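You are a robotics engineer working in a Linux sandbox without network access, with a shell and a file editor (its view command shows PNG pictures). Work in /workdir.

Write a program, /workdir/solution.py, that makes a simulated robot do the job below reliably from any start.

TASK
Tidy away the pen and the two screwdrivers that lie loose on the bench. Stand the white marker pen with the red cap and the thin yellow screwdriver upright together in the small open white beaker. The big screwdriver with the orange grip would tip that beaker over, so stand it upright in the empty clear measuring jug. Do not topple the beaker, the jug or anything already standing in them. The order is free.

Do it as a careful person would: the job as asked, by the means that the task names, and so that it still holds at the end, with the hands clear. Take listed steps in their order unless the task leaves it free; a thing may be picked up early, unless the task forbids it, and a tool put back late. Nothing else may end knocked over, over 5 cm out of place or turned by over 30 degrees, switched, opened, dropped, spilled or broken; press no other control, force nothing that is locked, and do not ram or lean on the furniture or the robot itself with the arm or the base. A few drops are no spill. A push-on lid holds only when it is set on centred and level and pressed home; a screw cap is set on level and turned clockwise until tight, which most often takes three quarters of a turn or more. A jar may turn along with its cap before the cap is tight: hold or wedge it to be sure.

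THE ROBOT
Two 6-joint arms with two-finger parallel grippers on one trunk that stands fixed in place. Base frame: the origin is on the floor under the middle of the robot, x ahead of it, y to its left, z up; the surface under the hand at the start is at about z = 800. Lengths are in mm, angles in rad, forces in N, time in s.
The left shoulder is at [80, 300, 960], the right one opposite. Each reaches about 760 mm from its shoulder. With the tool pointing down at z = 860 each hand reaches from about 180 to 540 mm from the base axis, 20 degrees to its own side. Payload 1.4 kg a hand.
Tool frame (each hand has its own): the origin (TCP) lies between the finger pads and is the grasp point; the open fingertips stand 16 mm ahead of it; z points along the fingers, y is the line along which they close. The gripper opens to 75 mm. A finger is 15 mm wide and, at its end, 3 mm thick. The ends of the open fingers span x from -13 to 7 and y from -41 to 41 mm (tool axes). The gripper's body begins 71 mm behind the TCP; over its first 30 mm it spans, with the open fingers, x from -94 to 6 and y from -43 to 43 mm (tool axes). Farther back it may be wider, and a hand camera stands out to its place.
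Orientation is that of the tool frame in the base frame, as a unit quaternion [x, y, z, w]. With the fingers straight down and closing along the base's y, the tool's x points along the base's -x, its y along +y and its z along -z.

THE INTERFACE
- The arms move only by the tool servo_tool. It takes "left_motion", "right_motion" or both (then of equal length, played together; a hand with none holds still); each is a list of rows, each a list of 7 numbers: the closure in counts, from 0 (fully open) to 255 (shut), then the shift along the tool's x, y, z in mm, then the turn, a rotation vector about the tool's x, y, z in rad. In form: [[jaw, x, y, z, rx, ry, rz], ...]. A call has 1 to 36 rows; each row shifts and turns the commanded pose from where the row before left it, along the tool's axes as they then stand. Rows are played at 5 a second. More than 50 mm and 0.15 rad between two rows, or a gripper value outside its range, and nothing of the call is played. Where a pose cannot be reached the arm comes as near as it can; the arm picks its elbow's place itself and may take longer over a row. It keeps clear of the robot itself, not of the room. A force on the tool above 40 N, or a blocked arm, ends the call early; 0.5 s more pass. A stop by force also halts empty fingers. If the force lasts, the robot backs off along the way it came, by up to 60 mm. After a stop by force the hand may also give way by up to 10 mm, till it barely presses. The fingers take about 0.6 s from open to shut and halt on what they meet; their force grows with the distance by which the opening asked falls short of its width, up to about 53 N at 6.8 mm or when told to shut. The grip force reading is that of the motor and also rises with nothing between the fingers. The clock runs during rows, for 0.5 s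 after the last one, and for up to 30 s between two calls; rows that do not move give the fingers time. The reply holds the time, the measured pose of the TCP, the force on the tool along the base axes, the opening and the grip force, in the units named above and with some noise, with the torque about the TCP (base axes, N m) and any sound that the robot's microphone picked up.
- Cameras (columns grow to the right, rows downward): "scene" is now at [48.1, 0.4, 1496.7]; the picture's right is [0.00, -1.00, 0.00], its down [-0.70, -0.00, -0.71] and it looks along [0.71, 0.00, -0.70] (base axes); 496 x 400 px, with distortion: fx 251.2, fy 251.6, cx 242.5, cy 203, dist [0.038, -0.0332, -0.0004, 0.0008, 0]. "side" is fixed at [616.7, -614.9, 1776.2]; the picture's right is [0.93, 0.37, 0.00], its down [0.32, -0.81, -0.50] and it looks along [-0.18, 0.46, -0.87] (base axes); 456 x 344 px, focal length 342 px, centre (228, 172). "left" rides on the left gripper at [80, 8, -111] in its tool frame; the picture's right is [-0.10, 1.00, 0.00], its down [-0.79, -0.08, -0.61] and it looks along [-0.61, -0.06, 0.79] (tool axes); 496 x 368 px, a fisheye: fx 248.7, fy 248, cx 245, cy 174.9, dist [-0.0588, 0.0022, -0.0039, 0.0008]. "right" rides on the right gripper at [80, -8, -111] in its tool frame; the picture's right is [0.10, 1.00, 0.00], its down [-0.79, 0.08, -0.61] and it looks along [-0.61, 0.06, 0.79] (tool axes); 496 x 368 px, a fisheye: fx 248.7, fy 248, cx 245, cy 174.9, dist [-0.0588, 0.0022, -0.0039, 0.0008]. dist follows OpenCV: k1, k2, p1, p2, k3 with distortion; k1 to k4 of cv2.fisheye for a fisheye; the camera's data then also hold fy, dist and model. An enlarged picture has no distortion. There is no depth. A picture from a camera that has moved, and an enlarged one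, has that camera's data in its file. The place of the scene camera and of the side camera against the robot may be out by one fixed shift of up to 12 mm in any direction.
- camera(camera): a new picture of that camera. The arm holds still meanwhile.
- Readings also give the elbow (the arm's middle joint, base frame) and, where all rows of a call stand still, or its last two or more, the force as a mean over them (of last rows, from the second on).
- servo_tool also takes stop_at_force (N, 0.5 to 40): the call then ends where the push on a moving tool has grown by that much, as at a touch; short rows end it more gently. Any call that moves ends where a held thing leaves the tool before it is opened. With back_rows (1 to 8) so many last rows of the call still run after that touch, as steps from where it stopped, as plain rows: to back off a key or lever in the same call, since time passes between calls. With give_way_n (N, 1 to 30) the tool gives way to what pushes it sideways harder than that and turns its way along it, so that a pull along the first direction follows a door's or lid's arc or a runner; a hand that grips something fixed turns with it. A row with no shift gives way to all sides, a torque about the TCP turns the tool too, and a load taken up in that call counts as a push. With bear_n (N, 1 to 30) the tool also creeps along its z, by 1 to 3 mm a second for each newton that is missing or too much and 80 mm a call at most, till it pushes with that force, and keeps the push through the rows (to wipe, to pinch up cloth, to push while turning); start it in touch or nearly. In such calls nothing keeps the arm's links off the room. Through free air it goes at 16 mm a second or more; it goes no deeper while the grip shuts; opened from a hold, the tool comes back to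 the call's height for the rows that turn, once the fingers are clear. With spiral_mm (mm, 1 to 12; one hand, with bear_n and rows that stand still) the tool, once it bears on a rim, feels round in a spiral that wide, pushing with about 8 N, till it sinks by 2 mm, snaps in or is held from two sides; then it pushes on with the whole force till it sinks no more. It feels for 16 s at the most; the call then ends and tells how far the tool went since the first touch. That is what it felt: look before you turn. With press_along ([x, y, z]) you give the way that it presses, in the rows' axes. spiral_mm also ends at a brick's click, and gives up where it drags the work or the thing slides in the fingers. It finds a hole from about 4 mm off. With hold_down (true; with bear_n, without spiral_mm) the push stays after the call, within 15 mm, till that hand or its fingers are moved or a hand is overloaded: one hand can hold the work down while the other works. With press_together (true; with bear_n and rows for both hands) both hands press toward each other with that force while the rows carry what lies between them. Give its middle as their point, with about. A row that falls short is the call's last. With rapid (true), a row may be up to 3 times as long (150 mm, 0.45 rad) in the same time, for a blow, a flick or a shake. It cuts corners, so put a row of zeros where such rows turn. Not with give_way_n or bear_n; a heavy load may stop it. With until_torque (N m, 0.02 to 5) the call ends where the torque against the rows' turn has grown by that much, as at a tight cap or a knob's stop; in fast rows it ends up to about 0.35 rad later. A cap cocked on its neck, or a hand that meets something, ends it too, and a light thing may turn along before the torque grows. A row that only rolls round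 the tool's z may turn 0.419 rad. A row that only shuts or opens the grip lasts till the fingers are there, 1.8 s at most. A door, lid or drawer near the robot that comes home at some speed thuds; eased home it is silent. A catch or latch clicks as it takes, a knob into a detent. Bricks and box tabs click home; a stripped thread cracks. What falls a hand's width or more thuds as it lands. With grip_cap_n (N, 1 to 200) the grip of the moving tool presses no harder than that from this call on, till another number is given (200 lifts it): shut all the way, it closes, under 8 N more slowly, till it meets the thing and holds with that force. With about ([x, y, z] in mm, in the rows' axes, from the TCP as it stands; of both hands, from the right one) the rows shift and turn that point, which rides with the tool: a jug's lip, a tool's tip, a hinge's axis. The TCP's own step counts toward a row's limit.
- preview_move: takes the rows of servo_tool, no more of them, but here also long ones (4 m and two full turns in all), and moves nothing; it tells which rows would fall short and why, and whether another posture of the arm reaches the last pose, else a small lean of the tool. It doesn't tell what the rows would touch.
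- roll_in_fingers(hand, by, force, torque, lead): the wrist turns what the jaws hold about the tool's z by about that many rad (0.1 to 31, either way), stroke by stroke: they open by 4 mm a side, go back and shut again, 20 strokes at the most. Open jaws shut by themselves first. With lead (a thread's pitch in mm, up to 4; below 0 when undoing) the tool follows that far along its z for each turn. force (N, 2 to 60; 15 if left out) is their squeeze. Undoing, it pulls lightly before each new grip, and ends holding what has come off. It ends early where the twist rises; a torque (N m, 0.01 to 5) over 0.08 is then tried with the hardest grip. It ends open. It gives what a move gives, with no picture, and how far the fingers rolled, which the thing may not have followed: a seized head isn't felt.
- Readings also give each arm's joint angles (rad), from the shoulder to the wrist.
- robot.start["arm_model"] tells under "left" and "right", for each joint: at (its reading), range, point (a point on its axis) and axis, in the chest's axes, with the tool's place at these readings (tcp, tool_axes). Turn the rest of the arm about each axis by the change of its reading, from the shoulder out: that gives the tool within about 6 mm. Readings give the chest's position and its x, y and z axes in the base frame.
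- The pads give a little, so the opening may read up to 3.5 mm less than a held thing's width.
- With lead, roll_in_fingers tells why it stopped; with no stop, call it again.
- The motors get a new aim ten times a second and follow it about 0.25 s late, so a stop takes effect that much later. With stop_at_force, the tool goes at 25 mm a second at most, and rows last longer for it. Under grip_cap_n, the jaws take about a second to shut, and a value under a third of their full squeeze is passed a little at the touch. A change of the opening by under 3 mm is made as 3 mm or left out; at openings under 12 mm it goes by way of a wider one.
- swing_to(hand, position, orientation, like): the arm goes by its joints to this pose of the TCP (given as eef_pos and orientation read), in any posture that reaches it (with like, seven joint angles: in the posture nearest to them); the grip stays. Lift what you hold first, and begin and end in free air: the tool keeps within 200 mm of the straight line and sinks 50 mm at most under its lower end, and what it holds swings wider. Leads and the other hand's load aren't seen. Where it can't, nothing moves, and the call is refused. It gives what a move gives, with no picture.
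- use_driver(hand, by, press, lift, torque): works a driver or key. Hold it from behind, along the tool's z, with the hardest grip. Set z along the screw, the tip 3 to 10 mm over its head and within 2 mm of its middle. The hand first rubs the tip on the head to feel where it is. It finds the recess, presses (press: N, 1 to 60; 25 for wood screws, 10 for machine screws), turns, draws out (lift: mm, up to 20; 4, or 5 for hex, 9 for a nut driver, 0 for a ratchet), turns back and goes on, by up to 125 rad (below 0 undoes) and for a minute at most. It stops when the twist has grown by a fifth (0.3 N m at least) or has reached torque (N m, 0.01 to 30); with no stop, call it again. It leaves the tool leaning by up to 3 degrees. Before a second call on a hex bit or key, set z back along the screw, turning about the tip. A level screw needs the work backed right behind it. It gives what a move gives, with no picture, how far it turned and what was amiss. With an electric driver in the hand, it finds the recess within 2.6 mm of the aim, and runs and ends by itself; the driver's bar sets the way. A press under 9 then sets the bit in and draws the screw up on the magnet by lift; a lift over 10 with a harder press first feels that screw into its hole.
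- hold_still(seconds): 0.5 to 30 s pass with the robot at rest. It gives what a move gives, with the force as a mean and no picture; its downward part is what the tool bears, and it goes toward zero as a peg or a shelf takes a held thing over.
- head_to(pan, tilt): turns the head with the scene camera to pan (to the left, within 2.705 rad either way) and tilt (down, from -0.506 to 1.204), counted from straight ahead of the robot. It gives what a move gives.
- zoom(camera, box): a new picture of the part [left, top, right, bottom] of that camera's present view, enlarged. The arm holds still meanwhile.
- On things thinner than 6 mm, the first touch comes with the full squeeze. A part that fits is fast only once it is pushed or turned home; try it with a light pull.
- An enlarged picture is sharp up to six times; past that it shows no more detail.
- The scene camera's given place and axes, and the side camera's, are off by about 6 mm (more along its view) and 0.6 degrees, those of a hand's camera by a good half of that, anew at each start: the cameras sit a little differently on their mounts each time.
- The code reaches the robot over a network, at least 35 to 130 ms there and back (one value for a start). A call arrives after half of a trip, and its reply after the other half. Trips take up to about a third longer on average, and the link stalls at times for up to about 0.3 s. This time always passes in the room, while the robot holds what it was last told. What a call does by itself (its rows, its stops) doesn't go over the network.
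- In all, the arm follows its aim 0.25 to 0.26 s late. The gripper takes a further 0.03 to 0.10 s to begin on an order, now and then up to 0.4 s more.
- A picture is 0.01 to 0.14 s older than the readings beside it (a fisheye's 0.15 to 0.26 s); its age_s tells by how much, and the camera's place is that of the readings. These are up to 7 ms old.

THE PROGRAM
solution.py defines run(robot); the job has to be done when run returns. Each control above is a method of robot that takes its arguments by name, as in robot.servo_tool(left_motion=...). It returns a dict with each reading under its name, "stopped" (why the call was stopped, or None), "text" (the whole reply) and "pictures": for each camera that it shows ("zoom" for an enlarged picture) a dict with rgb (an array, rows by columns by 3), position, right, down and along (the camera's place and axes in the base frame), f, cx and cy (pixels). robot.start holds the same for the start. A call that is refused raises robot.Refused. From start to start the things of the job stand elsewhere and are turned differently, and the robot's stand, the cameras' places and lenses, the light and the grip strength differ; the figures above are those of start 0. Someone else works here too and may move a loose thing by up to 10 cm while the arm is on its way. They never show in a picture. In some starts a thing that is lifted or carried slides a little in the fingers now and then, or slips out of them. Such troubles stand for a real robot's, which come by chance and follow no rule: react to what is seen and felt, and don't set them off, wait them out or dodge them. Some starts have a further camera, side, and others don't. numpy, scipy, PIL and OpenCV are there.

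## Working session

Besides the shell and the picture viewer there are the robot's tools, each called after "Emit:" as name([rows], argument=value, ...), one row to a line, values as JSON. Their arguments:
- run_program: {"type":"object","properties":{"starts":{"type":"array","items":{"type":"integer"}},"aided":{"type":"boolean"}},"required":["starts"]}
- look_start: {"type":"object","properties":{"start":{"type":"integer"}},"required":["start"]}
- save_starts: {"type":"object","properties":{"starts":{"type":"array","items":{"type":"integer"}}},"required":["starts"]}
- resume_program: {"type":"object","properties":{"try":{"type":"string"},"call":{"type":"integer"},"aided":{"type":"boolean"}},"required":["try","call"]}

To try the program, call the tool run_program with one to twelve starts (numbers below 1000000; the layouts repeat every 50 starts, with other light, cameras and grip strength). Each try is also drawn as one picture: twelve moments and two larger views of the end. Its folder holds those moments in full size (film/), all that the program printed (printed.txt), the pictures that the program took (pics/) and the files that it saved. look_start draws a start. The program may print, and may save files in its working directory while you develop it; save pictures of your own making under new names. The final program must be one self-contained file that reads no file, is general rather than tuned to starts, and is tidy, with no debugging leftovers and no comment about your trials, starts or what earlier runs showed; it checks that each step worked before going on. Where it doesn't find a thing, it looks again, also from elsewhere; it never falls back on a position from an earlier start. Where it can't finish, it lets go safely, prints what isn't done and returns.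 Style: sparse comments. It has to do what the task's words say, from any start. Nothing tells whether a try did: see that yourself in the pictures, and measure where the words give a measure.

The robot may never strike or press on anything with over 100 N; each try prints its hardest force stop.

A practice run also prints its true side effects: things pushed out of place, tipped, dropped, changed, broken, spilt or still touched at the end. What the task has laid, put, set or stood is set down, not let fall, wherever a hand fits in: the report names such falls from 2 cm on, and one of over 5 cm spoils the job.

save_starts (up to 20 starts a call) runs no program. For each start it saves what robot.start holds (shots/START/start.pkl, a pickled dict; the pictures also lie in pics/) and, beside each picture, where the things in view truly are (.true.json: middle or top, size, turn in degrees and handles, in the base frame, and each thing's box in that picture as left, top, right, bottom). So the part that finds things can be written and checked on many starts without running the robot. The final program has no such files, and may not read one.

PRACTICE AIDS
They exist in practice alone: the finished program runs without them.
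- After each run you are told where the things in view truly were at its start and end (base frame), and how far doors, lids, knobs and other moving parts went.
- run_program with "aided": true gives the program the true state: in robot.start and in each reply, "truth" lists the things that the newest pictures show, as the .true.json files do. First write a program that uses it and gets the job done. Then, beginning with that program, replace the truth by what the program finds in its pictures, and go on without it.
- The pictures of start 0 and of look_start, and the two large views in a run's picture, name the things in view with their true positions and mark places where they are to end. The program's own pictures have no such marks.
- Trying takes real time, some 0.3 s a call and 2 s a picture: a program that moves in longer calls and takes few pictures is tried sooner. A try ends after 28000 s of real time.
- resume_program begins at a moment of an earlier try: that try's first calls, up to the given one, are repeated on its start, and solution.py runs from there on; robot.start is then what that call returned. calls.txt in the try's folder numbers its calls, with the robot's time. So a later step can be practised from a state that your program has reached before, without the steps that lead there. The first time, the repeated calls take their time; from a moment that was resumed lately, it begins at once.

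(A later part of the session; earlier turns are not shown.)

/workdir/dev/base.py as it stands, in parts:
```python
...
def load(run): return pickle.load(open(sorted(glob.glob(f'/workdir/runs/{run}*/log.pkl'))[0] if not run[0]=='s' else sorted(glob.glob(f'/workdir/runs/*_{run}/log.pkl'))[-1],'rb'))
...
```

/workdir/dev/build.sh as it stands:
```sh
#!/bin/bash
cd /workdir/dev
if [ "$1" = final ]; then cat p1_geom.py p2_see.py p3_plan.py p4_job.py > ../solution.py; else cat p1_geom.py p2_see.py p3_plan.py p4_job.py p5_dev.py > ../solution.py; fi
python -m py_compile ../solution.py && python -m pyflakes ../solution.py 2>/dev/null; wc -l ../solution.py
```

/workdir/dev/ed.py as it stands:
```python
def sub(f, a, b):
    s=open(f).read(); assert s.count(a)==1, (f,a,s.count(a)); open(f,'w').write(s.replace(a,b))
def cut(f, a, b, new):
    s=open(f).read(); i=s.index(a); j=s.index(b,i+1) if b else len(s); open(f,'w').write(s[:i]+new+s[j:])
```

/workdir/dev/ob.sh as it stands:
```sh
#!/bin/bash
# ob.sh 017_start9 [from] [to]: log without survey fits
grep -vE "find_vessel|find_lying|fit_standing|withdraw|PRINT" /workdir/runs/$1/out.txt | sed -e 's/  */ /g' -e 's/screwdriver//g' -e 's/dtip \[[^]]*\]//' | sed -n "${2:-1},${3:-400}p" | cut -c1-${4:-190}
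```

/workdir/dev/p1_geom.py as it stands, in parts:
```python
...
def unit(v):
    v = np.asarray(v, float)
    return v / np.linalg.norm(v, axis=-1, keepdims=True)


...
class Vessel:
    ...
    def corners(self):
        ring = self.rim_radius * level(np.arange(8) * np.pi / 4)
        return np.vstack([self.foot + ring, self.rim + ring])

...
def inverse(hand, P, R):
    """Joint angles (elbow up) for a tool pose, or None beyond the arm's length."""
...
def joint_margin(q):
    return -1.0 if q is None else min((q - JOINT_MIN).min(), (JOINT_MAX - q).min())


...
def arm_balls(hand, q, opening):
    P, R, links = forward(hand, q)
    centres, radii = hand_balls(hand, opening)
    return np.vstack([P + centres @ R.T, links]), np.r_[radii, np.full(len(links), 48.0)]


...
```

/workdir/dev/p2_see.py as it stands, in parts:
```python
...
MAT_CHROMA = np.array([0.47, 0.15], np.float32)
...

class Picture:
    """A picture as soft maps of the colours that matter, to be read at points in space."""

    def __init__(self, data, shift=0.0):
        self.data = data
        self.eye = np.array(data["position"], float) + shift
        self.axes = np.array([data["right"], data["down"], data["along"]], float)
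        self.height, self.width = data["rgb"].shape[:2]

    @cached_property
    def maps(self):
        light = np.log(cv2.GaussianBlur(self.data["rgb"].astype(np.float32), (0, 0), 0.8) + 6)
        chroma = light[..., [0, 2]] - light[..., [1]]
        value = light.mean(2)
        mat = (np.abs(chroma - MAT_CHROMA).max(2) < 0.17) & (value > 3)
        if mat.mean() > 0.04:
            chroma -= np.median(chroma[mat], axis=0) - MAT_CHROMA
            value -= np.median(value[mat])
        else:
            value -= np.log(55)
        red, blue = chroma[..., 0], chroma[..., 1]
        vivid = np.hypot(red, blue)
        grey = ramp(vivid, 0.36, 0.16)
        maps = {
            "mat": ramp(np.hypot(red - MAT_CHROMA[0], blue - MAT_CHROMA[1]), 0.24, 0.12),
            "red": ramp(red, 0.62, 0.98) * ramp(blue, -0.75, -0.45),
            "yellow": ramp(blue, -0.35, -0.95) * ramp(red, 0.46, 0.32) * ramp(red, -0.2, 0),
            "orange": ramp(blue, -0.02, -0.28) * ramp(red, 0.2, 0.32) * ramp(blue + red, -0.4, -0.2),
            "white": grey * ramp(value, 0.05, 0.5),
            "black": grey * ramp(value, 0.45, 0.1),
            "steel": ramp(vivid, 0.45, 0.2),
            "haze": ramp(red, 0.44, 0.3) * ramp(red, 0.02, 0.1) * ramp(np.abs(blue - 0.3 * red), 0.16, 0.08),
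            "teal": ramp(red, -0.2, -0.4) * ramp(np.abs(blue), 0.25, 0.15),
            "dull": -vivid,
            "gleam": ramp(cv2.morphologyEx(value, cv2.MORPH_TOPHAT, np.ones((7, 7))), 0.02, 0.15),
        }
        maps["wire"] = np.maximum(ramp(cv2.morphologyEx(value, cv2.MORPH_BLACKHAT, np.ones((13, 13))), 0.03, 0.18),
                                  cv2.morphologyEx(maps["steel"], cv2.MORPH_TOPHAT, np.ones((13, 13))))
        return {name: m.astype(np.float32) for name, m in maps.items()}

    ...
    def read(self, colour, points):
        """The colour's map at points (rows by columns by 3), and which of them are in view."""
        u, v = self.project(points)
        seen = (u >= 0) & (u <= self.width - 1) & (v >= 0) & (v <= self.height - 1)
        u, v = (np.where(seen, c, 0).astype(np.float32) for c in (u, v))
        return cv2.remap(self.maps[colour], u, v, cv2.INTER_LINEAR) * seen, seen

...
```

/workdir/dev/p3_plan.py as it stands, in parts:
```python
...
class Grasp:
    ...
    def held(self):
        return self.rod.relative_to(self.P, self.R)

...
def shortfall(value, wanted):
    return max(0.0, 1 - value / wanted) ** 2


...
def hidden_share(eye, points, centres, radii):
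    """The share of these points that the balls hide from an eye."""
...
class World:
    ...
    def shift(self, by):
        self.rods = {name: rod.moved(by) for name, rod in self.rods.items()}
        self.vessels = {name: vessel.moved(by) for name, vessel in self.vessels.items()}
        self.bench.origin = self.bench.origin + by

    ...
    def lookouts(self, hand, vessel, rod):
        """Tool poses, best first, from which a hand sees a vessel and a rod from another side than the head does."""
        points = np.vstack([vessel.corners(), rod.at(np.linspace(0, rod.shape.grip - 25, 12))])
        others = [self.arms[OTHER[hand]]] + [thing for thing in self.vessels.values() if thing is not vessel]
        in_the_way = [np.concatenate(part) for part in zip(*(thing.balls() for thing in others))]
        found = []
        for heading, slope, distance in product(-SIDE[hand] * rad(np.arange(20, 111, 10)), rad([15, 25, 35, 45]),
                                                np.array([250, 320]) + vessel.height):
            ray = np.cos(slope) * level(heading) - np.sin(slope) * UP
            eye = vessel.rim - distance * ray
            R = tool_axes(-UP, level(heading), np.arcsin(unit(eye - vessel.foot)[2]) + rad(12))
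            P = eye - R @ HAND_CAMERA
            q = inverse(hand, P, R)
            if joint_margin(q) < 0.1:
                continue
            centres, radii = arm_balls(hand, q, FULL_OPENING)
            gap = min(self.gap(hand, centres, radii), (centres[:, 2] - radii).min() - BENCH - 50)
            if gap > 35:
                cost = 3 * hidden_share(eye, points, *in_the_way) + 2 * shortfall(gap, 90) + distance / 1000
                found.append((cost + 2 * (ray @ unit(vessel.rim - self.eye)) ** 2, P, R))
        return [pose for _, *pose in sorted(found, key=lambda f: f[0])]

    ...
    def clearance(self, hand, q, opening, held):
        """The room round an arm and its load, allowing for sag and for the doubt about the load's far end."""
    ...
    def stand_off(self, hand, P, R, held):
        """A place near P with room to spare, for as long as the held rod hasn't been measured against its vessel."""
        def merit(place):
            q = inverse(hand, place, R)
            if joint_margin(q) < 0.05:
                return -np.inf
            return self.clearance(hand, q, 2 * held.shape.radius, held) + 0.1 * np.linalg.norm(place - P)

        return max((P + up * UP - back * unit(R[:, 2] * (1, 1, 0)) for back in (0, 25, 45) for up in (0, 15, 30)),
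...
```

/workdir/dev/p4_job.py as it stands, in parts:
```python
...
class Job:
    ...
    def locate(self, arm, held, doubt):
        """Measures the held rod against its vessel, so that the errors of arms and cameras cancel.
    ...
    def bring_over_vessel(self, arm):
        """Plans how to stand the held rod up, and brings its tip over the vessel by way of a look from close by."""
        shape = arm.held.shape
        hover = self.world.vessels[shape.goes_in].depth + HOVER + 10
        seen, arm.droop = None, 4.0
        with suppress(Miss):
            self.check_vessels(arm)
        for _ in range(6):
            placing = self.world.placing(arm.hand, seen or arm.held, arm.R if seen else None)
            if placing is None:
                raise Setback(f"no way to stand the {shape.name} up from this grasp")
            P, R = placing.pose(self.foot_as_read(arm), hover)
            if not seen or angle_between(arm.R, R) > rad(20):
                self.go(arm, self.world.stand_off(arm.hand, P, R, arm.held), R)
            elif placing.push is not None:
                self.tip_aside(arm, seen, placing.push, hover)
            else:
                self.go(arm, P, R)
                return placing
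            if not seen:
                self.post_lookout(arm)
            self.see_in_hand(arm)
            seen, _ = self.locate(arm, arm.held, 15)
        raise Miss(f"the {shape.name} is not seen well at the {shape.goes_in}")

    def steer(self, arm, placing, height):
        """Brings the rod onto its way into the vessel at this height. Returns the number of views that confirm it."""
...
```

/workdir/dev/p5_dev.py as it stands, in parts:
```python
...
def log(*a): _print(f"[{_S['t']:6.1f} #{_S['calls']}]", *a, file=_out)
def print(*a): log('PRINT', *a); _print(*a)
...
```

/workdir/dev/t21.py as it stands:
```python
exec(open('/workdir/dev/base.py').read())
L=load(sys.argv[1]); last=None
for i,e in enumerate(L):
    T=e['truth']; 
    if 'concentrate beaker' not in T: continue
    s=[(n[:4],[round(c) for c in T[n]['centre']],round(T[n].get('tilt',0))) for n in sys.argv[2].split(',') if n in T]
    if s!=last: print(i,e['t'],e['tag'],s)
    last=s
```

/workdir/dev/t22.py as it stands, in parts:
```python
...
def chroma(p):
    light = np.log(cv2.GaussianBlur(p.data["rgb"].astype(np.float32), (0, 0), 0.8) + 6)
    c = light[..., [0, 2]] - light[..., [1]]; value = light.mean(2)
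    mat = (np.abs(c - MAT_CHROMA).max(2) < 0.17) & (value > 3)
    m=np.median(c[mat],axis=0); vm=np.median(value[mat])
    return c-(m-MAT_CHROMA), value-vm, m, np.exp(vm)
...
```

View /workdir/dev/m1.png

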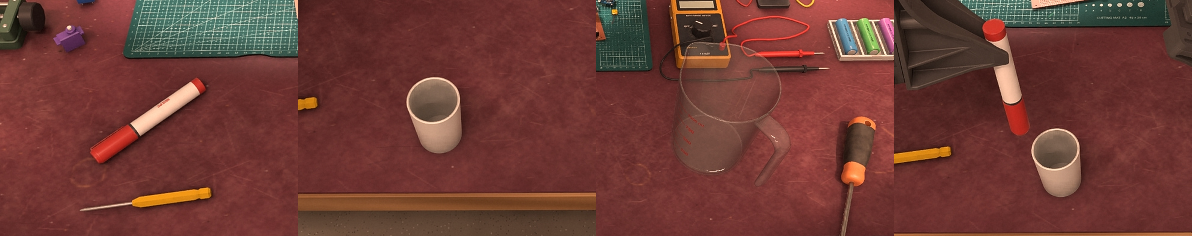

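Emit:
save_starts(starts=[118,1000,1001,1002,1003,1004,1005,1006,1007,1008,1009,1010,1011,1012,1013,1014,1015,1016,1017,1018])

```text
shots/118: start.pkl, pics/000_scene.true.json, pics/000_right.true.json, pics/000_left.true.json, pics/000_side.true.json
shots/1000: start.pkl, pics/000_scene.true.json, pics/000_right.true.json, pics/000_left.true.json, pics/000_side.true.json
shots/1001: start.pkl, pics/000_scene.true.json, pics/000_right.true.json, pics/000_left.true.json, pics/000_side.true.json
shots/1002: start.pkl, pics/000_scene.true.json, pics/000_right.true.json, pics/000_left.true.json, pics/000_side.true.json
shots/1003: start.pkl, pics/000_scene.true.json, pics/000_right.true.json, pics/000_left.true.json, pics/000_side.true.json
shots/1004: start.pkl, pics/000_scene.true.json, pics/000_right.true.json, pics/000_left.true.json, pics/000_side.true.json
shots/1005: start.pkl, pics/000_scene.true.json, pics/000_right.true.json, pics/000_left.true.json, pics/000_side.true.json
shots/1006: start.pkl, pics/000_scene.true.json, pics/000_right.true.json, pics/000_left.true.json, pics/000_side.true.json
shots/1007: start.pkl, pics/000_scene.true.json, pics/000_right.true.json, pics/000_left.true.json, pics/000_side.true.json
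shots/1008: start.pkl, pics/000_scene.true.json, pics/000_right.true.json, pics/000_left.true.json, pics/000_side.true.json
shots/1009: start.pkl, pics/000_scene.true.json, pics/000_right.true.json, pics/000_left.true.json, pics/000_side.true.json
shots/1010: start.pkl, pics/000_scene.true.json, pics/000_right.true.json, pics/000_left.true.json, pics/000_side.true.json
shots/1011: start.pkl, pics/000_scene.true.json, pics/000_right.true.json, pics/000_left.true.json, pics/000_side.true.json
shots/1012: start.pkl, pics/000_scene.true.json, pics/000_right.true.json, pics/000_left.true.json, pics/000_side.true.json
shots/1013: start.pkl, pics/000_scene.true.json, pics/000_right.true.json, pics/000_left.true.json, pics/000_side.true.json
shots/1014: start.pkl, pics/000_scene.true.json, pics/000_right.true.json, pics/000_left.true.json, pics/000_side.true.json
shots/1015: start.pkl, pics/000_scene.true.json, pics/000_right.true.json, pics/000_left.true.json, pics/000_side.true.json
shots/1016: start.pkl, pics/000_scene.true.json, pics/000_right.true.json, pics/000_left.true.json, pics/000_side.true.json
shots/1017: start.pkl, pics/000_scene.true.json, pics/000_right.true.json, pics/000_left.true.json, pics/000_side.true.json
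shots/1018: start.pkl, pics/000_scene.true.json, pics/000_right.true.json, pics/000_left.true.json, pics/000_side.true.json
```

Emit:
save_starts(starts=[1019,1020,1021,1022,1023,1024,1025,1026,1027,1028,1029,1030,1031,1032,1033,1034,1035,1036,1037,1038])

```text
shots/1019: start.pkl, pics/000_scene.true.json, pics/000_right.true.json, pics/000_left.true.json, pics/000_side.true.json
shots/1020: start.pkl, pics/000_scene.true.json, pics/000_right.true.json, pics/000_left.true.json, pics/000_side.true.json
shots/1021: start.pkl, pics/000_scene.true.json, pics/000_right.true.json, pics/000_left.true.json, pics/000_side.true.json
shots/1022: start.pkl, pics/000_scene.true.json, pics/000_right.true.json, pics/000_left.true.json, pics/000_side.true.json
shots/1023: start.pkl, pics/000_scene.true.json, pics/000_right.true.json, pics/000_left.true.json, pics/000_side.true.json
shots/1024: start.pkl, pics/000_scene.true.json, pics/000_right.true.json, pics/000_left.true.json, pics/000_side.true.json
shots/1025: start.pkl, pics/000_scene.true.json, pics/000_right.true.json, pics/000_left.true.json, pics/000_side.true.json
shots/1026: start.pkl, pics/000_scene.true.json, pics/000_right.true.json, pics/000_left.true.json, pics/000_side.true.json
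shots/1027: start.pkl, pics/000_scene.true.json, pics/000_right.true.json, pics/000_left.true.json, pics/000_side.true.json
shots/1028: start.pkl, pics/000_scene.true.json, pics/000_right.true.json, pics/000_left.true.json, pics/000_side.true.json
shots/1029: start.pkl, pics/000_scene.true.json, pics/000_right.true.json, pics/000_left.true.json, pics/000_side.true.json
shots/1030: start.pkl, pics/000_scene.true.json, pics/000_right.true.json, pics/000_left.true.json, pics/000_side.true.json
shots/1031: start.pkl, pics/000_scene.true.json, pics/000_right.true.json, pics/000_left.true.json, pics/000_side.true.json
shots/1032: start.pkl, pics/000_scene.true.json, pics/000_right.true.json, pics/000_left.true.json, pics/000_side.true.json
shots/1033: start.pkl, pics/000_scene.true.json, pics/000_right.true.json, pics/000_left.true.json, pics/000_side.true.json
shots/1034: start.pkl, pics/000_scene.true.json, pics/000_right.true.json, pics/000_left.true.json, pics/000_side.true.json
shots/1035: start.pkl, pics/000_scene.true.json, pics/000_right.true.json, pics/000_left.true.json, pics/000_side.true.json
shots/1036: start.pkl, pics/000_scene.true.json, pics/000_right.true.json, pics/000_left.true.json, pics/000_side.true.json
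shots/1037: start.pkl, pics/000_scene.true.json, pics/000_right.true.json, pics/000_left.true.json, pics/000_side.true.json
shots/1038: start.pkl, pics/000_scene.true.json, pics/000_right.true.json, pics/000_left.true.json, pics/000_side.true.json
```

```bash
cd /workdir/dev; cat > t34.py <<'E'
exec(open('/workdir/dev/base.py').read())
import os
np.set_printoptions(precision=2)
def peaks(rgb):
    light=np.log(cv2.GaussianBlur(rgb.astype(np.float32),(0,0),1.5)+6); ch=(light[...,[0,2]]-light[...,[1]])[light.mean(2)>3]; val=light.mean(2)[light.mean(2)>3]
    H=np.histogram2d(*ch.T,bins=100,range=[(-1,1)]*2)[0]; H=ndimage.gaussian_filter(H,2)/len(ch)
    # grey peak and mat peak, a fixed step apart
    best=max(((H[i,j]*H[i+20:i+30,j+4:j+13].max(),i,j) for i in range(25,70) for j in range(25,75)))
    _,i,j=best; a,b=np.unravel_index(H[i+15:i+35,j:j+18].argmax(),(20,18))
    g=np.array([i,j])*.02-.99; m=np.array([i+15+a,j+b])*.02-.99
    mm=np.abs(ch-m).max(1)<.1
    return g,m,np.exp(np.median(val[mm]))-6,np.median(ch,axis=0)
src=[(os.path.basename(d),d) for d in glob.glob('/workdir/shots/*')]+[(d.split('start')[-1],d) for d in glob.glob('/workdir/runs/0*')]
seen={}
for n,d in src:
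    if os.path.exists(d+'/pics/000_scene.png'): seen.setdefault(int(n),d)
R={c:[] for c in('scene','left','right')}
for n,d in sorted(seen.items()):
    for c in R:
        if os.path.exists(f'{d}/pics/000_{c}.png'):
            g,m,v,med=peaks(cv2.imread(f'{d}/pics/000_{c}.png')[...,::-1]); R[c].append((n,*g,*m,v,*med))
for c,r in R.items():
    A=np.array(r); print(c,len(A))
    for name,X in(('grey',A[:,1:3]),('mat',A[:,3:5]),('mat-grey',A[:,3:5]-A[:,1:3]),('mat-median',A[:,3:5]-A[:,6:8]),('value',A[:,5:6])): print('  ',name,np.percentile(X,[0,5,50,95,100],axis=0).T.tolist().__repr__() if 0 else np.percentile(X,[0,5,50,95,100],axis=0).T.round(2).tolist())
    dev=np.abs(A[:,3:5]-MAT_CHROMA).max(1); print('   worst',[(int(A[i,0]),A[i,3:5].round(2).tolist()) for i in np.argsort(-dev)[:6]], 'share>0.14',(dev>0.14).mean().round(2))
E
python t34.py
```

```text
scene 92
   grey [[-0.05, -0.03, 0.02, 0.07, 0.27], [-0.21, -0.1, -0.03, 0.03, 0.07]]
   mat [[0.39, 0.43, 0.49, 0.55, 0.75], [-0.07, 0.05, 0.13, 0.18, 0.23]]
   mat-grey [[0.44, 0.44, 0.46, 0.48, 0.5], [0.1, 0.12, 0.16, 0.18, 0.18]]
   mat-median [[0.44, 0.45, 0.46, 0.48, 0.48], [0.1, 0.11, 0.13, 0.17, 0.18]]
   value [[35.19, 42.73, 49.68, 59.17, 63.56]]
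   worst [(118, [0.75, -0.07]), (30, [0.49, 0.05]), (74, [0.51, 0.05]), (41, [0.51, 0.05]), (103, [0.47, 0.05]), (1014, [0.51, 0.05])] share>0.14 0.01
left 92
   grey [[-0.09, -0.03, 0.01, 0.07, 0.21], [-0.11, -0.11, -0.03, 0.03, 0.03]]
   mat [[0.37, 0.43, 0.47, 0.53, 0.65], [0.03, 0.05, 0.13, 0.19, 0.19]]
   mat-grey [[0.42, 0.44, 0.46, 0.46, 0.48], [0.12, 0.12, 0.16, 0.18, 0.18]]
   mat-median [[0.04, 0.06, 0.44, 0.46, 0.47], [0.01, 0.02, 0.13, 0.16, 0.18]]
   value [[30.87, 40.64, 47.11, 58.65, 62.23]]
   worst [(1021, [0.65, 0.07]), (24, [0.53, 0.03]), (30, [0.49, 0.05]), (0, [0.53, 0.05]), (74, [0.51, 0.05]), (118, [0.53, 0.05])] share>0.14 0.01
right 92
   grey [[-0.13, -0.03, 0.03, 0.07, 0.09], [-0.13, -0.11, -0.04, 0.03, 0.05]]
   mat [[0.33, 0.41, 0.49, 0.53, 0.55], [0.03, 0.03, 0.11, 0.2, 0.23]]
   mat-grey [[0.4, 0.44, 0.46, 0.48, 0.48], [0.1, 0.12, 0.16, 0.18, 0.18]]
   mat-median [[0.08, 0.21, 0.36, 0.46, 0.47], [0.04, 0.06, 0.12, 0.15, 0.16]]
   value [[36.38, 42.02, 52.86, 66.54, 85.07]]
   worst [(1026, [0.33, 0.23]), (30, [0.55, 0.03]), (74, [0.53, 0.03]), (18, [0.45, 0.03]), (1005, [0.51, 0.03]), (32, [0.49, 0.03])] share>0.14 0.0
```

```bash
cd /workdir/dev; python - <<'E'
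from ed import *
sub('p2_see.py','''class Picture:
''','''def colour_cast(chroma):
    """The camera's cast: the small shift at which a picture shows most of both grey and the mat's colour."""
    bins = np.linspace(-1, 1, 101)
    counts = np.histogram2d(*chroma.T, bins=(bins, bins))[0]
    share = np.log(ndimage.gaussian_filter(counts, 2) / max(len(chroma), 1) + 1e-4)
    casts = np.stack(np.meshgrid(bins[1:], bins[1:], indexing="ij"), -1) - 0.01
    merit = share + ndimage.shift(share, -50 * MAT_CHROMA, order=1, mode="nearest") - 12 * (casts ** 2).sum(2)
    return casts[np.unravel_index(merit.argmax(), merit.shape)]


class Picture:
''')
sub('p2_see.py','''        value = light.mean(2)
''','''        value = light.mean(2)
        chroma -= colour_cast(chroma[value > 3][::5])
''')
sub('p3_plan.py','''                cost = 3 * hidden_share(eye, points, *in_the_way) + 2 * shortfall(gap, 90) + distance / 1000
                found.append((cost + 2 * (ray @ unit(vessel.rim - self.eye)) ** 2, P, R))
''','''                cost = (3 * hidden_share(eye, points, *in_the_way) + 8 * hidden_share(self.eye, points, centres, radii)
                        + 2 * (ray @ unit(vessel.rim - self.eye)) ** 2 + 2 * shortfall(gap, 90) + distance / 1000)
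                found.append((cost, P, R))
''')
E
cat > t35.py <<'E'
exec(open('/workdir/dev/base.py').read())
import os
src=[(os.path.basename(d),d) for d in glob.glob('/workdir/shots/*')]+[(d.split('start')[-1],d) for d in glob.glob('/workdir/runs/0*')]
seen={}
for n,d in src:
    if os.path.exists(d+'/pics/000_scene.png'): seen.setdefault(int(n),d)
for c in('scene','left','right'):
    r=[]
    for n,d in sorted(seen.items()):
        im=cv2.imread(f'{d}/pics/000_{c}.png'); g=cv2.cvtColor(im,cv2.COLOR_BGR2GRAY).astype(np.float32); ok=g>12
        lap=np.abs(g-cv2.GaussianBlur(g,(0,0),1.0)); noise=np.median(lap[ok])/np.median(g[ok])
        gr=lambda s: np.percentile(np.hypot(*np.gradient(cv2.GaussianBlur(g,(0,0),s))),99.5)
        r.append((n,noise,gr(0.6)/gr(2.5),np.median(g[ok]),(im.max(2)>250).mean()))
    A=np.array(r)
    for k,name in enumerate(('noise','sharp','median','clipped'),1):
        o=np.argsort(A[:,k]); print(c,name,'med %.3f'%np.median(A[:,k]),[(int(A[i,0]),round(float(A[i,k]),3)) for i in (*o[:3],*o[-3:])])
# cast on all logged pictures
dev=[]
for d in sorted(glob.glob('/workdir/runs/026_*')+glob.glob('/workdir/runs/025_*')):
    L=pickle.load(open(d+'/log.pkl','rb')); cs={}
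    for e in L[::3]:
        if 'pic' not in e: continue
        rgb=cv2.imdecode(e['pic']['rgb'],1); light=np.log(cv2.GaussianBlur(rgb.astype(np.float32),(0,0),.8)+6); ch=light[...,[0,2]]-light[...,[1]]
        cs.setdefault('scene' if e['pic']['position'][2]>1400 else 'hand',[]).append(colour_cast(ch[light.mean(2)>3][::5]))
    print(d[-12:],{k:(np.min(v,0).round(2).tolist(),np.max(v,0).round(2).tolist()) for k,v in cs.items()})
E
python t35.py
```

```text
scene noise med 0.013 [(6, 0.008), (1030, 0.008), (1027, 0.009), (1020, 0.026), (1028, 0.026), (17, 0.027)]
scene sharp med 2.780 [(84, 2.429), (1001, 2.454), (74, 2.479), (1022, 3.104), (35, 3.116), (17, 3.129)]
scene median med 67.500 [(11, 52.0), (37, 52.0), (17, 54.0), (137, 88.0), (1019, 88.0), (1030, 90.0)]
scene clipped med 0.000 [(1, 0.0), (3, 0.0), (12, 0.0), (1018, 0.006), (1030, 0.011), (1019, 0.013)]
left noise med 0.016 [(1035, 0.009), (30, 0.01), (9, 0.01), (128, 0.031), (1028, 0.031), (23, 0.032)]
left sharp med 2.399 [(0, 1.91), (1031, 1.938), (1015, 1.974), (13, 2.892), (112, 2.931), (1032, 2.984)]
left median med 53.000 [(5, 36.0), (1024, 39.0), (1022, 39.0), (136, 68.0), (1008, 69.0), (1029, 72.0)]
left clipped med 0.000 [(0, 0.0), (1, 0.0), (3, 0.0), (1027, 0.003), (1029, 0.003), (136, 0.008)]
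right noise med 0.016 [(1026, 0.008), (1001, 0.01), (1, 0.01), (2, 0.027), (1012, 0.027), (4, 0.028)]
right sharp med 2.550 [(11, 1.972), (37, 1.997), (128, 2.001), (114, 3.05), (1020, 3.078), (1015, 3.105)]
right median med 56.000 [(0, 42.0), (1024, 44.0), (1032, 45.0), (18, 75.0), (1034, 78.0), (1026, 81.0)]
right clipped med 0.000 [(0, 0.0), (1, 0.0), (3, 0.0), (1034, 0.007), (1026, 0.008), (1010, 0.008)]
025_start137 {'scene': ([0.01, 0.01], [0.03, 0.03]), 'hand': ([-0.01, 0.01], [0.03, 0.03])}
/025_start37 {'scene': ([-0.05, -0.01], [-0.03, 0.01]), 'hand': ([-0.03, -0.01], [-0.01, 0.01])}
/025_start86 {'scene': ([-0.03, -0.05], [0.01, -0.01]), 'hand': ([-0.03, -0.07], [0.01, -0.03])}
/025_start87 {'scene': ([0.03, -0.03], [0.05, -0.03]), 'hand': ([0.01, -0.05], [0.05, -0.03])}
026_start103 {'scene': ([0.01, -0.11], [0.01, -0.05]), 'hand': ([0.01, -0.07], [0.03, -0.03])}
026_start112 {'scene': ([0.01, -0.07], [0.03, -0.03]), 'hand': ([-0.01, -0.05], [0.01, -0.03])}
026_start114 {'scene': ([-0.01, -0.01], [0.01, 0.03]), 'hand': ([-0.03, -0.01], [-0.01, 0.03])}
026_start118 {'scene': ([0.25, -0.21], [0.29, -0.17]), 'hand': ([0.01, -0.13], [0.07, -0.07])}
026_start128 {'scene': ([-0.01, -0.05], [0.01, -0.01]), 'hand': ([-0.03, -0.05], [-0.03, -0.03])}
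026_start136 {'scene': ([-0.05, -0.05], [-0.03, 0.01]), 'hand': ([-0.01, -0.05], [0.05, -0.03])}
```

```bash
cd /workdir/dev; python - <<'E'
from ed import *
sub('p3_plan.py','''        def merit(place):
            q = inverse(hand, place, R)
            if joint_margin(q) < 0.05:
                return -np.inf
            return self.clearance(hand, q, 2 * held.shape.radius, held) + 0.1 * np.linalg.norm(place - P)
''','''        corners, opening = self.vessels[held.shape.goes_in].corners(), 2 * held.shape.radius

        def merit(place):
            q = inverse(hand, place, R)
            if joint_margin(q) < 0.05:
                return -np.inf
            hidden = hidden_share(self.eye, corners, *arm_balls(hand, q, opening))
            return self.clearance(hand, q, opening, held) + 0.1 * np.linalg.norm(place - P) - 40 * hidden ** 2
''')
sub('p4_job.py','''            seen, _ = self.locate(arm, arm.held, 15)
''','''            seen, _ = self.locate(arm, arm.held, 15)
            if not seen:
                self.world.failed.append((shape.name, arm.hand, R))
''')
E
./build.sh
```

```text
1738 ../solution.py
```

Emit:
run_program(starts=[118,103,137,1021,1026,74,120,116], aided=true)

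```text
start 118: the program ran to its end; ended at 362 s after 358 calls; force stops 0; side effects: none; picture: runs/029_start118/film.png
truly, at the start (base frame, mm): marker pen middle [485.0, 276.0, 809.0], turned 135.0 degrees; concentrate beaker middle [365.0, 74.0, 834.0], turned -148.0 degrees; precision driver middle [388.0, 262.0, 805.0], turned 99.0 degrees; cross screwdriver middle [374.0, -370.0, 815.0], turned 158.0 degrees; measuring jug middle [430.0, -198.0, 872.0], turned -146.0 degrees; meter probe middle [572.0, -338.0, 805.0], turned -90.0 degrees; meter probe middle [602.0, -338.0, 805.0], turned -90.0 degrees; probe lead middle [572.0, -195.0, 815.0]; probe lead middle [643.0, -299.0, 809.0]; multimeter dial middle [627.0, -200.0, 839.0], turned to 0.0 degrees (shut 0.0, open 120.0); multimeter middle [639.0, -200.0, 820.0], turned -90.0 degrees; lithium cell middle [630.0, -430.0, 812.0], turned -90.0 degrees; lithium cell middle [630.0, -464.0, 812.0], turned -90.0 degrees; cell tray middle [630.0, -465.0, 805.0], turned -90.0 degrees; servo motor middle [595.0, 385.0, 813.0], turned -55.0 degrees; test motor disc middle [730.0, -335.0, 846.0], turned to -0.0 degrees (shut 0.0, open 360.0)
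truly, at the end (base frame, mm): marker pen middle [378.0, 58.0, 871.0], turned 119.0 degrees; concentrate beaker middle [374.0, 70.0, 834.0], turned -148.0 degrees; precision driver middle [362.0, 71.0, 863.0], turned 17.0 degrees; cross screwdriver middle [468.0, -201.0, 905.0], turned 146.0 degrees; measuring jug middle [430.0, -198.0, 872.0], turned -146.0 degrees; screen cloth middle [427.0, 853.0, 801.0], its own corners [[311.0, 962.0, 801.0], [317.0, 744.0, 802.0], [537.0, 749.0, 801.0], [531.0, 967.0, 801.0]], 100% lying open
truly, parts that move: multimeter dial turns from 0 (shut) to 120 (open) degrees: 0 at the start, 0 to 0 on the way, 0 at the end; test motor disc turns from 0 (shut) to 360 (open) degrees: -0 at the start, -0 to -0 on the way, -0 at the end; left robot wheel turns from 0 (shut) to 360 (open) degrees: -0 at the start, -0 to -0 on the way, -0 at the end; vice screw turns from 0 (shut) to 1800 (open) degrees: 0 at the start, 0 to 0 on the way, 0 at the end; robot power switch slides from 0 (shut) to 8 (open) mm: -0 at the start, -0 to -0 on the way, -0 at the end; vice jaw slides from 0 (shut) to 30 (open) mm: 0 at the start, 0 to 0 on the way, 0 at the end
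Done: the pen and the thin screwdriver stand in the beaker, the big screwdriver in the jug.

start 103: the program ran to its end; ended at 368 s after 342 calls; force stops 0; side effects: none; picture: runs/029_start103/film.png
truly, at the start (base frame, mm): marker pen middle [561.0, 363.0, 809.0], turned -72.0 degrees; concentrate beaker middle [577.0, 124.0, 834.0], turned 73.0 degrees; precision driver middle [453.0, 423.0, 805.0], turned -165.0 degrees; cross screwdriver middle [463.0, -315.0, 815.0], turned 115.0 degrees; measuring jug middle [514.0, -81.0, 872.0], turned -83.0 degrees; meter probe middle [672.0, -288.0, 805.0], turned -90.0 degrees; meter probe middle [702.0, -288.0, 805.0], turned -90.0 degrees; probe lead middle [672.0, -145.0, 815.0]; lithium cell middle [730.0, -380.0, 812.0], turned -90.0 degrees; probe lead middle [743.0, -249.0, 809.0]; lithium cell middle [730.0, -414.0, 812.0], turned -90.0 degrees; cell tray middle [730.0, -415.0, 805.0], turned -90.0 degrees; multimeter dial middle [727.0, -150.0, 839.0], turned to 0.0 degrees (shut 0.0, open 120.0); lithium cell middle [730.0, -448.0, 812.0], turned -90.0 degrees; multimeter middle [739.0, -150.0, 820.0], turned -90.0 degrees; board brush middle [720.0, -515.0, 817.0], turned -10.0 degrees
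truly, at the end (base frame, mm): marker pen middle [575.0, 111.0, 871.0], turned -117.0 degrees; concentrate beaker middle [580.0, 123.0, 834.0], turned 73.0 degrees; precision driver middle [567.0, 125.0, 863.0], turned 25.0 degrees; cross screwdriver middle [541.0, -66.0, 905.0], turned 178.0 degrees; measuring jug middle [515.0, -80.0, 872.0], turned -83.0 degrees
truly, parts that move: multimeter dial turns from 0 (shut) to 120 (open) degrees: 0 at the start, 0 to 0 on the way, 0 at the end; left robot wheel turns from 0 (shut) to 360 (open) degrees: -0 at the start, -0 to -0 on the way, -0 at the end; vice screw turns from 0 (shut) to 1800 (open) degrees: 0 at the start, 0 to 0 on the way, 0 at the end; vice jaw slides from 0 (shut) to 30 (open) mm: 0 at the start, 0 to 0 on the way, 0 at the end; robot power switch slides from 0 (shut) to 8 (open) mm: -0 at the start, -0 to -0 on the way, -0 at the end
Setback: the marker pen is not where it was.
Done: the pen and the thin screwdriver stand in the beaker, the big screwdriver in the jug.

start 137: the program ran to its end; ended at 581 s after 529 calls; force stops 0; side effects: none; picture: runs/029_start137/film.png
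truly, at the start (base frame, mm): marker pen middle [599.0, 190.0, 809.0], turned -17.0 degrees; concentrate beaker middle [627.0, 100.0, 834.0], turned 115.0 degrees; precision driver middle [576.0, 335.0, 805.0], turned 73.0 degrees; cross screwdriver middle [528.0, -251.0, 815.0], turned -175.0 degrees; measuring jug middle [554.0, -62.0, 872.0], turned -5.0 degrees; meter probe middle [672.0, -338.0, 805.0], turned -90.0 degrees; probe lead middle [672.0, -195.0, 815.0]; servo motor middle [695.0, 385.0, 813.0], turned -55.0 degrees; meter probe middle [702.0, -338.0, 805.0], turned -90.0 degrees; multimeter dial middle [727.0, -200.0, 839.0], turned to 0.0 degrees (shut 0.0, open 120.0); probe lead middle [743.0, -299.0, 809.0]; vice screw middle [720.0, 451.0, 822.0], turned to 0.0 degrees (shut 0.0, open 1800.0); multimeter middle [739.0, -200.0, 820.0], turned -90.0 degrees; lithium cell middle [730.0, -430.0, 812.0], turned -90.0 degrees; vice jaw middle [720.0, 493.0, 826.0], slid to 0.0 (shut 0.0, open 30.0); lithium cell middle [730.0, -464.0, 812.0], turned -90.0 degrees
truly, at the end (base frame, mm): marker pen middle [633.0, 84.0, 871.0], turned -112.0 degrees; concentrate beaker middle [634.0, 97.0, 834.0], turned 114.0 degrees; precision driver middle [645.0, 104.0, 863.0], turned -170.0 degrees; cross screwdriver middle [567.0, -39.0, 904.0], turned -147.0 degrees; measuring jug middle [554.0, -62.0, 872.0], turned -5.0 degrees
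truly, parts that move: multimeter dial turns from 0 (shut) to 120 (open) degrees: 0 at the start, 0 to 0 on the way, 0 at the end; vice screw turns from 0 (shut) to 1800 (open) degrees: 0 at the start, 0 to 0 on the way, 0 at the end; vice jaw slides from 0 (shut) to 30 (open) mm: 0 at the start, 0 to 0 on the way, 0 at the end; left robot wheel turns from 0 (shut) to 360 (open) degrees: -0 at the start, -0 to -0 on the way, -0 at the end; robot power switch slides from 0 (shut) to 8 (open) mm: -0 at the start, -0 to -0 on the way, -0 at the end; test motor disc turns from 0 (shut) to 360 (open) degrees: -0 at the start, -0 to -0 on the way, -0 at the end
Setback: the left arm was held up: stopped in row 8 (left hand): the held thing left the tool; the commanded pose is now the measured one.
Setback: the right arm was held up: stopped in row 7 (right hand): the held thing left the tool; the commanded pose is now the measured one.
Setback: the right arm was held up: stopped in row 2 (right hand): the held thing left the tool; the commanded pose is now the measured one.
Done: the pen and the thin screwdriver stand in the beaker, the big screwdriver in the jug.

start 1021: the program ran to its end; ended at 389 s after 377 calls; force stops 0; side effects: none; picture: runs/029_start1021/film.png
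truly, at the start (base frame, mm): marker pen middle [402.0, 169.0, 809.0], turned -172.0 degrees; concentrate beaker middle [494.0, 57.0, 834.0], turned -126.0 degrees; precision driver middle [414.0, 274.0, 805.0], turned -39.0 degrees; cross screwdriver middle [498.0, -435.0, 815.0], turned -29.0 degrees; measuring jug middle [495.0, -126.0, 872.0], turned -4.0 degrees; meter probe middle [622.0, -338.0, 805.0], turned -90.0 degrees; probe lead middle [622.0, -195.0, 815.0]; meter probe middle [652.0, -338.0, 805.0], turned -90.0 degrees; servo motor middle [645.0, 385.0, 813.0], turned -55.0 degrees; multimeter dial middle [677.0, -200.0, 839.0], turned to 0.0 degrees (shut 0.0, open 120.0); probe lead middle [693.0, -299.0, 809.0]; multimeter middle [689.0, -200.0, 820.0], turned -90.0 degrees; vice screw middle [670.0, 451.0, 822.0], turned to 0.0 degrees (shut 0.0, open 1800.0); lithium cell middle [680.0, -430.0, 812.0], turned -90.0 degrees; lithium cell middle [680.0, -464.0, 812.0], turned -90.0 degrees; relay middle [715.0, 385.0, 809.0], turned -80.0 degrees
truly, at the end (base frame, mm): marker pen middle [508.0, 50.0, 871.0], turned 152.0 degrees; concentrate beaker middle [497.0, 57.0, 834.0], turned -127.0 degrees; precision driver middle [485.0, 57.0, 863.0], turned 29.0 degrees; cross screwdriver middle [504.0, -39.0, 906.0], turned -141.0 degrees; measuring jug middle [493.0, -53.0, 872.0], turned -2.0 degrees; screen cloth middle [477.0, 853.0, 801.0], its own corners [[361.0, 962.0, 801.0], [367.0, 744.0, 802.0], [587.0, 749.0, 801.0], [581.0, 967.0, 801.0]], 100% lying open
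truly, parts that move: multimeter dial turns from 0 (shut) to 120 (open) degrees: 0 at the start, 0 to 0 on the way, 0 at the end; vice screw turns from 0 (shut) to 1800 (open) degrees: 0 at the start, 0 to 0 on the way, 0 at the end; test motor disc turns from 0 (shut) to 360 (open) degrees: -0 at the start, -0 to -0 on the way, -0 at the end; left robot wheel turns from 0 (shut) to 360 (open) degrees: -0 at the start, -0 to -0 on the way, -0 at the end; vice jaw slides from 0 (shut) to 30 (open) mm: 0 at the start, 0 to 0 on the way, 0 at the end; robot power switch slides from 0 (shut) to 8 (open) mm: -0 at the start, -0 to -0 on the way, -0 at the end
Done: the pen and the thin screwdriver stand in the beaker, the big screwdriver in the jug.

start 1026: the program ran to its end; ended at 389 s after 395 calls; force stops 0; side effects: none; picture: runs/029_start1026/film.png
truly, at the start (base frame, mm): marker pen middle [605.0, 225.0, 809.0], turned -71.0 degrees; concentrate beaker middle [589.0, 54.0, 834.0], turned -80.0 degrees; precision driver middle [473.0, 391.0, 805.0], turned 33.0 degrees; cross screwdriver middle [449.0, -301.0, 815.0], turned 120.0 degrees; measuring jug middle [499.0, -85.0, 872.0], turned -177.0 degrees; meter probe middle [672.0, -288.0, 805.0], turned -90.0 degrees; meter probe middle [702.0, -288.0, 805.0], turned -90.0 degrees; probe lead middle [672.0, -145.0, 815.0]; servo motor middle [695.0, 435.0, 813.0], turned -55.0 degrees; lithium cell middle [730.0, -380.0, 812.0], turned -90.0 degrees; probe lead middle [743.0, -249.0, 809.0]; lithium cell middle [730.0, -414.0, 812.0], turned -90.0 degrees; cell tray middle [730.0, -415.0, 805.0], turned -90.0 degrees; multimeter dial middle [727.0, -150.0, 839.0], turned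 to 0.0 degrees (shut 0.0, open 120.0); lithium cell middle [730.0, -448.0, 812.0], turned -90.0 degrees; multimeter middle [739.0, -150.0, 820.0], turned -90.0 degrees
truly, at the end (base frame, mm): marker pen middle [596.0, 39.0, 872.0], turned 61.0 degrees; concentrate beaker middle [600.0, 49.0, 834.0], turned -82.0 degrees; precision driver middle [613.0, 49.0, 863.0], turned 147.0 degrees; cross screwdriver middle [527.0, -58.0, 905.0], turned -94.0 degrees; measuring jug middle [499.0, -85.0, 872.0], turned -177.0 degrees
truly, parts that move: multimeter dial turns from 0 (shut) to 120 (open) degrees: 0 at the start, 0 to 0 on the way, 0 at the end; left robot wheel turns from 0 (shut) to 360 (open) degrees: -0 at the start, -0 to -0 on the way, -0 at the end; vice screw turns from 0 (shut) to 1800 (open) degrees: 0 at the start, 0 to 0 on the way, 0 at the end; vice jaw slides from 0 (shut) to 30 (open) mm: 0 at the start, 0 to 0 on the way, 0 at the end; robot power switch slides from 0 (shut) to 8 (open) mm: -0 at the start, -0 to -0 on the way, -0 at the end; test motor disc turns from 0 (shut) to 360 (open) degrees: -0 at the start, -0 to -0 on the way, -0 at the end
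Done: the pen and the thin screwdriver stand in the beaker, the big screwdriver in the jug.

start 74: the program ran to its end; ended at 355 s after 329 calls; force stops 0; side effects: concentrate beaker tipped; concentrate beaker was pushed out of place; picture: runs/029_start74/film.png
truly, at the start (base frame, mm): marker pen middle [443.0, 121.0, 809.0], turned 171.0 degrees; concentrate beaker middle [446.0, 31.0, 834.0], turned -52.0 degrees; precision driver middle [340.0, 314.0, 805.0], turned -46.0 degrees; cross screwdriver middle [354.0, -470.0, 815.0], turned 127.0 degrees; measuring jug middle [381.0, -156.0, 872.0], turned 73.0 degrees; probe lead middle [572.0, -245.0, 815.0]; meter probe middle [572.0, -388.0, 805.0], turned -90.0 degrees; servo motor middle [595.0, 335.0, 813.0], turned -55.0 degrees; meter probe middle [602.0, -388.0, 805.0], turned -90.0 degrees; multimeter dial middle [627.0, -250.0, 839.0], turned to 0.0 degrees (shut 0.0, open 120.0); vice screw middle [620.0, 401.0, 822.0], turned to 0.0 degrees (shut 0.0, open 1800.0); multimeter middle [639.0, -250.0, 820.0], turned -90.0 degrees; probe lead middle [643.0, -349.0, 809.0]; vice jaw middle [620.0, 443.0, 826.0], slid to 0.0 (shut 0.0, open 30.0); relay middle [665.0, 335.0, 809.0], turned -80.0 degrees; board vice middle [620.0, 470.0, 820.0], turned -90.0 degrees
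truly, at the end (base frame, mm): marker pen middle [481.0, -59.0, 811.0], turned -76.0 degrees; concentrate beaker middle [468.0, 2.0, 822.0], turned -158.0 degrees; precision driver middle [340.0, 314.0, 805.0], turned -46.0 degrees; cross screwdriver middle [408.0, -170.0, 906.0], turned -169.0 degrees; measuring jug middle [381.0, -156.0, 872.0], turned 73.0 degrees; screen cloth middle [427.0, 803.0, 801.0], its own corners [[311.0, 912.0, 801.0], [317.0, 694.0, 802.0], [537.0, 699.0, 801.0], [531.0, 917.0, 801.0]], 100% lying open
truly, parts that move: multimeter dial turns from 0 (shut) to 120 (open) degrees: 0 at the start, 0 to 0 on the way, 0 at the end; vice screw turns from 0 (shut) to 1800 (open) degrees: 0 at the start, 0 to 0 on the way, 0 at the end; vice jaw slides from 0 (shut) to 30 (open) mm: 0 at the start, 0 to 0 on the way, 0 at the end; test motor disc turns from 0 (shut) to 360 (open) degrees: -0 at the start, -0 to -0 on the way, -0 at the end; left robot wheel turns from 0 (shut) to 360 (open) degrees: -0 at the start, -0 to -0 on the way, -0 at the end
Setback: the left arm was held up: stopped in row 7 (left hand): the held thing left the tool; the commanded pose is now the measured one.
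Setback: the left arm was held up: stopped in row 2 (left hand): the held thing left the tool; the commanded pose is now the measured one.
Not done: the marker pen is not seen standing in the beaker.
Not done: the thin screwdriver is not seen standing in the beaker.

start 120: the program ran to its end; ended at 431 s after 446 calls; force stops 0; side effects: none; picture: runs/029_start120/film.png
truly, at the start (base frame, mm): marker pen middle [519.0, 409.0, 809.0], turned -87.0 degrees; concentrate beaker middle [472.0, 132.0, 834.0], turned -50.0 degrees; precision driver middle [449.0, 374.0, 805.0], turned -88.0 degrees; cross screwdriver middle [410.0, -313.0, 815.0], turned 112.0 degrees; measuring jug middle [491.0, -42.0, 872.0], turned -53.0 degrees; meter probe middle [622.0, -288.0, 805.0], turned -90.0 degrees; meter probe middle [652.0, -288.0, 805.0], turned -90.0 degrees; probe lead middle [622.0, -145.0, 815.0]; lithium cell middle [680.0, -380.0, 812.0], turned -90.0 degrees; probe lead middle [693.0, -249.0, 809.0]; lithium cell middle [680.0, -414.0, 812.0], turned -90.0 degrees; cell tray middle [680.0, -415.0, 805.0], turned -90.0 degrees; multimeter dial middle [677.0, -150.0, 839.0], turned to 0.0 degrees (shut 0.0, open 120.0); lithium cell middle [680.0, -448.0, 812.0], turned -90.0 degrees; multimeter middle [689.0, -150.0, 820.0], turned -90.0 degrees; board brush middle [670.0, -515.0, 817.0], turned -10.0 degrees
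truly, at the end (base frame, mm): marker pen middle [463.0, 123.0, 871.0], turned -126.0 degrees; concentrate beaker middle [472.0, 133.0, 834.0], turned -51.0 degrees; precision driver middle [463.0, 141.0, 863.0], turned -18.0 degrees; cross screwdriver middle [497.0, -10.0, 905.0], turned -124.0 degrees; measuring jug middle [487.0, -41.0, 872.0], turned -47.0 degrees
truly, parts that move: multimeter dial turns from 0 (shut) to 120 (open) degrees: 0 at the start, 0 to 0 on the way, 0 at the end; vice screw turns from 0 (shut) to 1800 (open) degrees: 0 at the start, 0 to 0 on the way, 0 at the end; vice jaw slides from 0 (shut) to 30 (open) mm: 0 at the start, 0 to 0 on the way, 0 at the end; left robot wheel turns from 0 (shut) to 360 (open) degrees: -0 at the start, -0 to -0 on the way, -0 at the end; robot power switch slides from 0 (shut) to 8 (open) mm: -0 at the start, -0 to -0 on the way, -0 at the end
Setback: the marker pen is not where it was.
Setback: the big screwdriver doesn't come to rest over the jug.
Done: the pen and the thin screwdriver stand in the beaker, the big screwdriver in the jug.

start 116: the program ran to its end; ended at 406 s after 399 calls; force stops 0; side effects: none; picture: runs/029_start116/film.png
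truly, at the start (base frame, mm): marker pen middle [425.0, 347.0, 809.0], turned -114.0 degrees; concentrate beaker middle [537.0, 111.0, 834.0], turned -74.0 degrees; precision driver middle [422.0, 177.0, 805.0], turned 25.0 degrees; cross screwdriver middle [525.0, -416.0, 815.0], turned 88.0 degrees; measuring jug middle [479.0, -102.0, 872.0], turned 54.0 degrees; meter probe middle [622.0, -338.0, 805.0], turned -90.0 degrees; probe lead middle [622.0, -195.0, 815.0]; meter probe middle [652.0, -338.0, 805.0], turned -90.0 degrees; servo motor middle [645.0, 385.0, 813.0], turned -55.0 degrees; multimeter dial middle [677.0, -200.0, 839.0], turned to 0.0 degrees (shut 0.0, open 120.0); probe lead middle [693.0, -299.0, 809.0]; multimeter middle [689.0, -200.0, 820.0], turned -90.0 degrees; vice screw middle [670.0, 451.0, 822.0], turned to 0.0 degrees (shut 0.0, open 1800.0); lithium cell middle [680.0, -430.0, 812.0], turned -90.0 degrees; lithium cell middle [680.0, -464.0, 812.0], turned -90.0 degrees; relay middle [715.0, 385.0, 809.0], turned -80.0 degrees
truly, at the end (base frame, mm): marker pen middle [531.0, 99.0, 870.0], turned -163.0 degrees; concentrate beaker middle [542.0, 107.0, 834.0], turned -74.0 degrees; precision driver middle [555.0, 109.0, 863.0], turned 162.0 degrees; cross screwdriver middle [488.0, -93.0, 904.0], turned -111.0 degrees; measuring jug middle [479.0, -102.0, 872.0], turned 54.0 degrees; screen cloth middle [477.0, 853.0, 801.0], its own corners [[361.0, 962.0, 801.0], [367.0, 744.0, 802.0], [587.0, 749.0, 801.0], [581.0, 967.0, 801.0]], 100% lying open
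truly, parts that move: multimeter dial turns from 0 (shut) to 120 (open) degrees: 0 at the start, 0 to 0 on the way, 0 at the end; vice screw turns from 0 (shut) to 1800 (open) degrees: 0 at the start, 0 to 0 on the way, 0 at the end; test motor disc turns from 0 (shut) to 360 (open) degrees: -0 at the start, -0 to -0 on the way, -0 at the end; vice jaw slides from 0 (shut) to 30 (open) mm: 0 at the start, 0 to 0 on the way, 0 at the end; left robot wheel turns from 0 (shut) to 360 (open) degrees: -0 at the start, -0 to -0 on the way, -0 at the end
Setback: the thin screwdriver is not where it was.
Done: the pen and the thin screwdriver stand in the beaker, the big screwdriver in the jug.
```

```bash
cd /workdir/dev; N=$(./ob.sh 029_start74 1 2900 | grep -n "bring_over_vessel pinch" | head -1 | cut -d: -f1); grep -E "choose_grasp|SETBACK|pick pinch" /workdir/runs/029_start74/out.txt | cut -c1-170; python t21.py 029_start74 "concentrate beaker,marker pen" | cut -c1-120 | tail -32
```

```text
[  13.6 #15] choose_grasp marker pen left turned=True slant -10 cost 0.19 later 1.11 lay [429.3 174.5 817.9] (4.9s)
[  45.6 #40] pick pinch 43.2 at [0.  0.3 8.7] axis [-0.98, -0.01, 0.18] w 19.0 (0.2s)
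[  68.6 #62] choose_grasp marker pen left turned=False slant 26 cost 0.06 later 0.90 lay None (0.7s)
[  98.2 #83] pick SETBACK the left arm was held up: stopped in row 7 (left hand): the held thing left the tool; the commanded pose is now the measured one
[ 112.2 #94] choose_grasp marker pen left turned=False slant 26 cost 0.04 later 0.90 lay None (0.6s)
[ 141.7 #116] pick pinch 112.6 at [0.  2.5 8.9] axis [-0.9, -0.0, -0.44] w 16.2 (0.2s)
[ 171.5 #146] descend SETBACK the left arm was held up: stopped in row 2 (left hand): the held thing left the tool; the commanded pose is now the measured one
[ 171.5 #146] lower_in SETBACK the left arm was held up: stopped in row 2 (left hand): the held thing left the tool; the commanded pose is now the measured one
[ 171.5 #146] stand SETBACK the left arm was held up: stopped in row 2 (left hand): the held thing left the tool; the commanded pose is now the measured one
[ 230.1 #204] choose_grasp big screwdriver right turned=False slant 5 cost 0.04 later 0.57 lay None (0.1s)
[ 253.0 #229] pick pinch 175.6 at [ 0.  -2.4 -0. ] axis [-1.0, -0.01, -0.06] w 32.2 (0.2s)
0 13.6 find_vessel [('conc', [446, 31, 834], 0), ('mark', [443, 121, 809], 0)]
16 45.6 see_in_hand [('conc', [446, 31, 834], 0), ('mark', [440, 125, 845], 4)]
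17 51.0 see_in_hand [('conc', [446, 31, 834], 0), ('mark', [449, 195, 850], 6)]
18 68.6 find_vessel [('conc', [446, 31, 834], 0), ('mark', [451, 198, 809], 0)]
33 112.2 find_vessel [('conc', [446, 31, 834], 0), ('mark', [454, 194, 810], 72)]
48 141.7 see_in_hand [('conc', [446, 31, 834], 0), ('mark', [449, 197, 833], 71)]
50 159.8 aim_camera [('conc', [446, 31, 834], 0), ('mark', [439, 34, 982], 93)]
55 162.9 check_vessel [('conc', [446, 31, 834], 0), ('mark', [448, 26, 966], 87)]
58 165.1 check_vessel [('conc', [446, 31, 834], 0), ('mark', [449, 21, 954], 87)]
61 169.4 check_vessel [('conc', [446, 31, 834], 0), ('mark', [450, 22, 906], 87)]
64 192.6 find_vessel [('conc', [468, 2, 822], 88), ('mark', [481, -59, 811], 149)]
```

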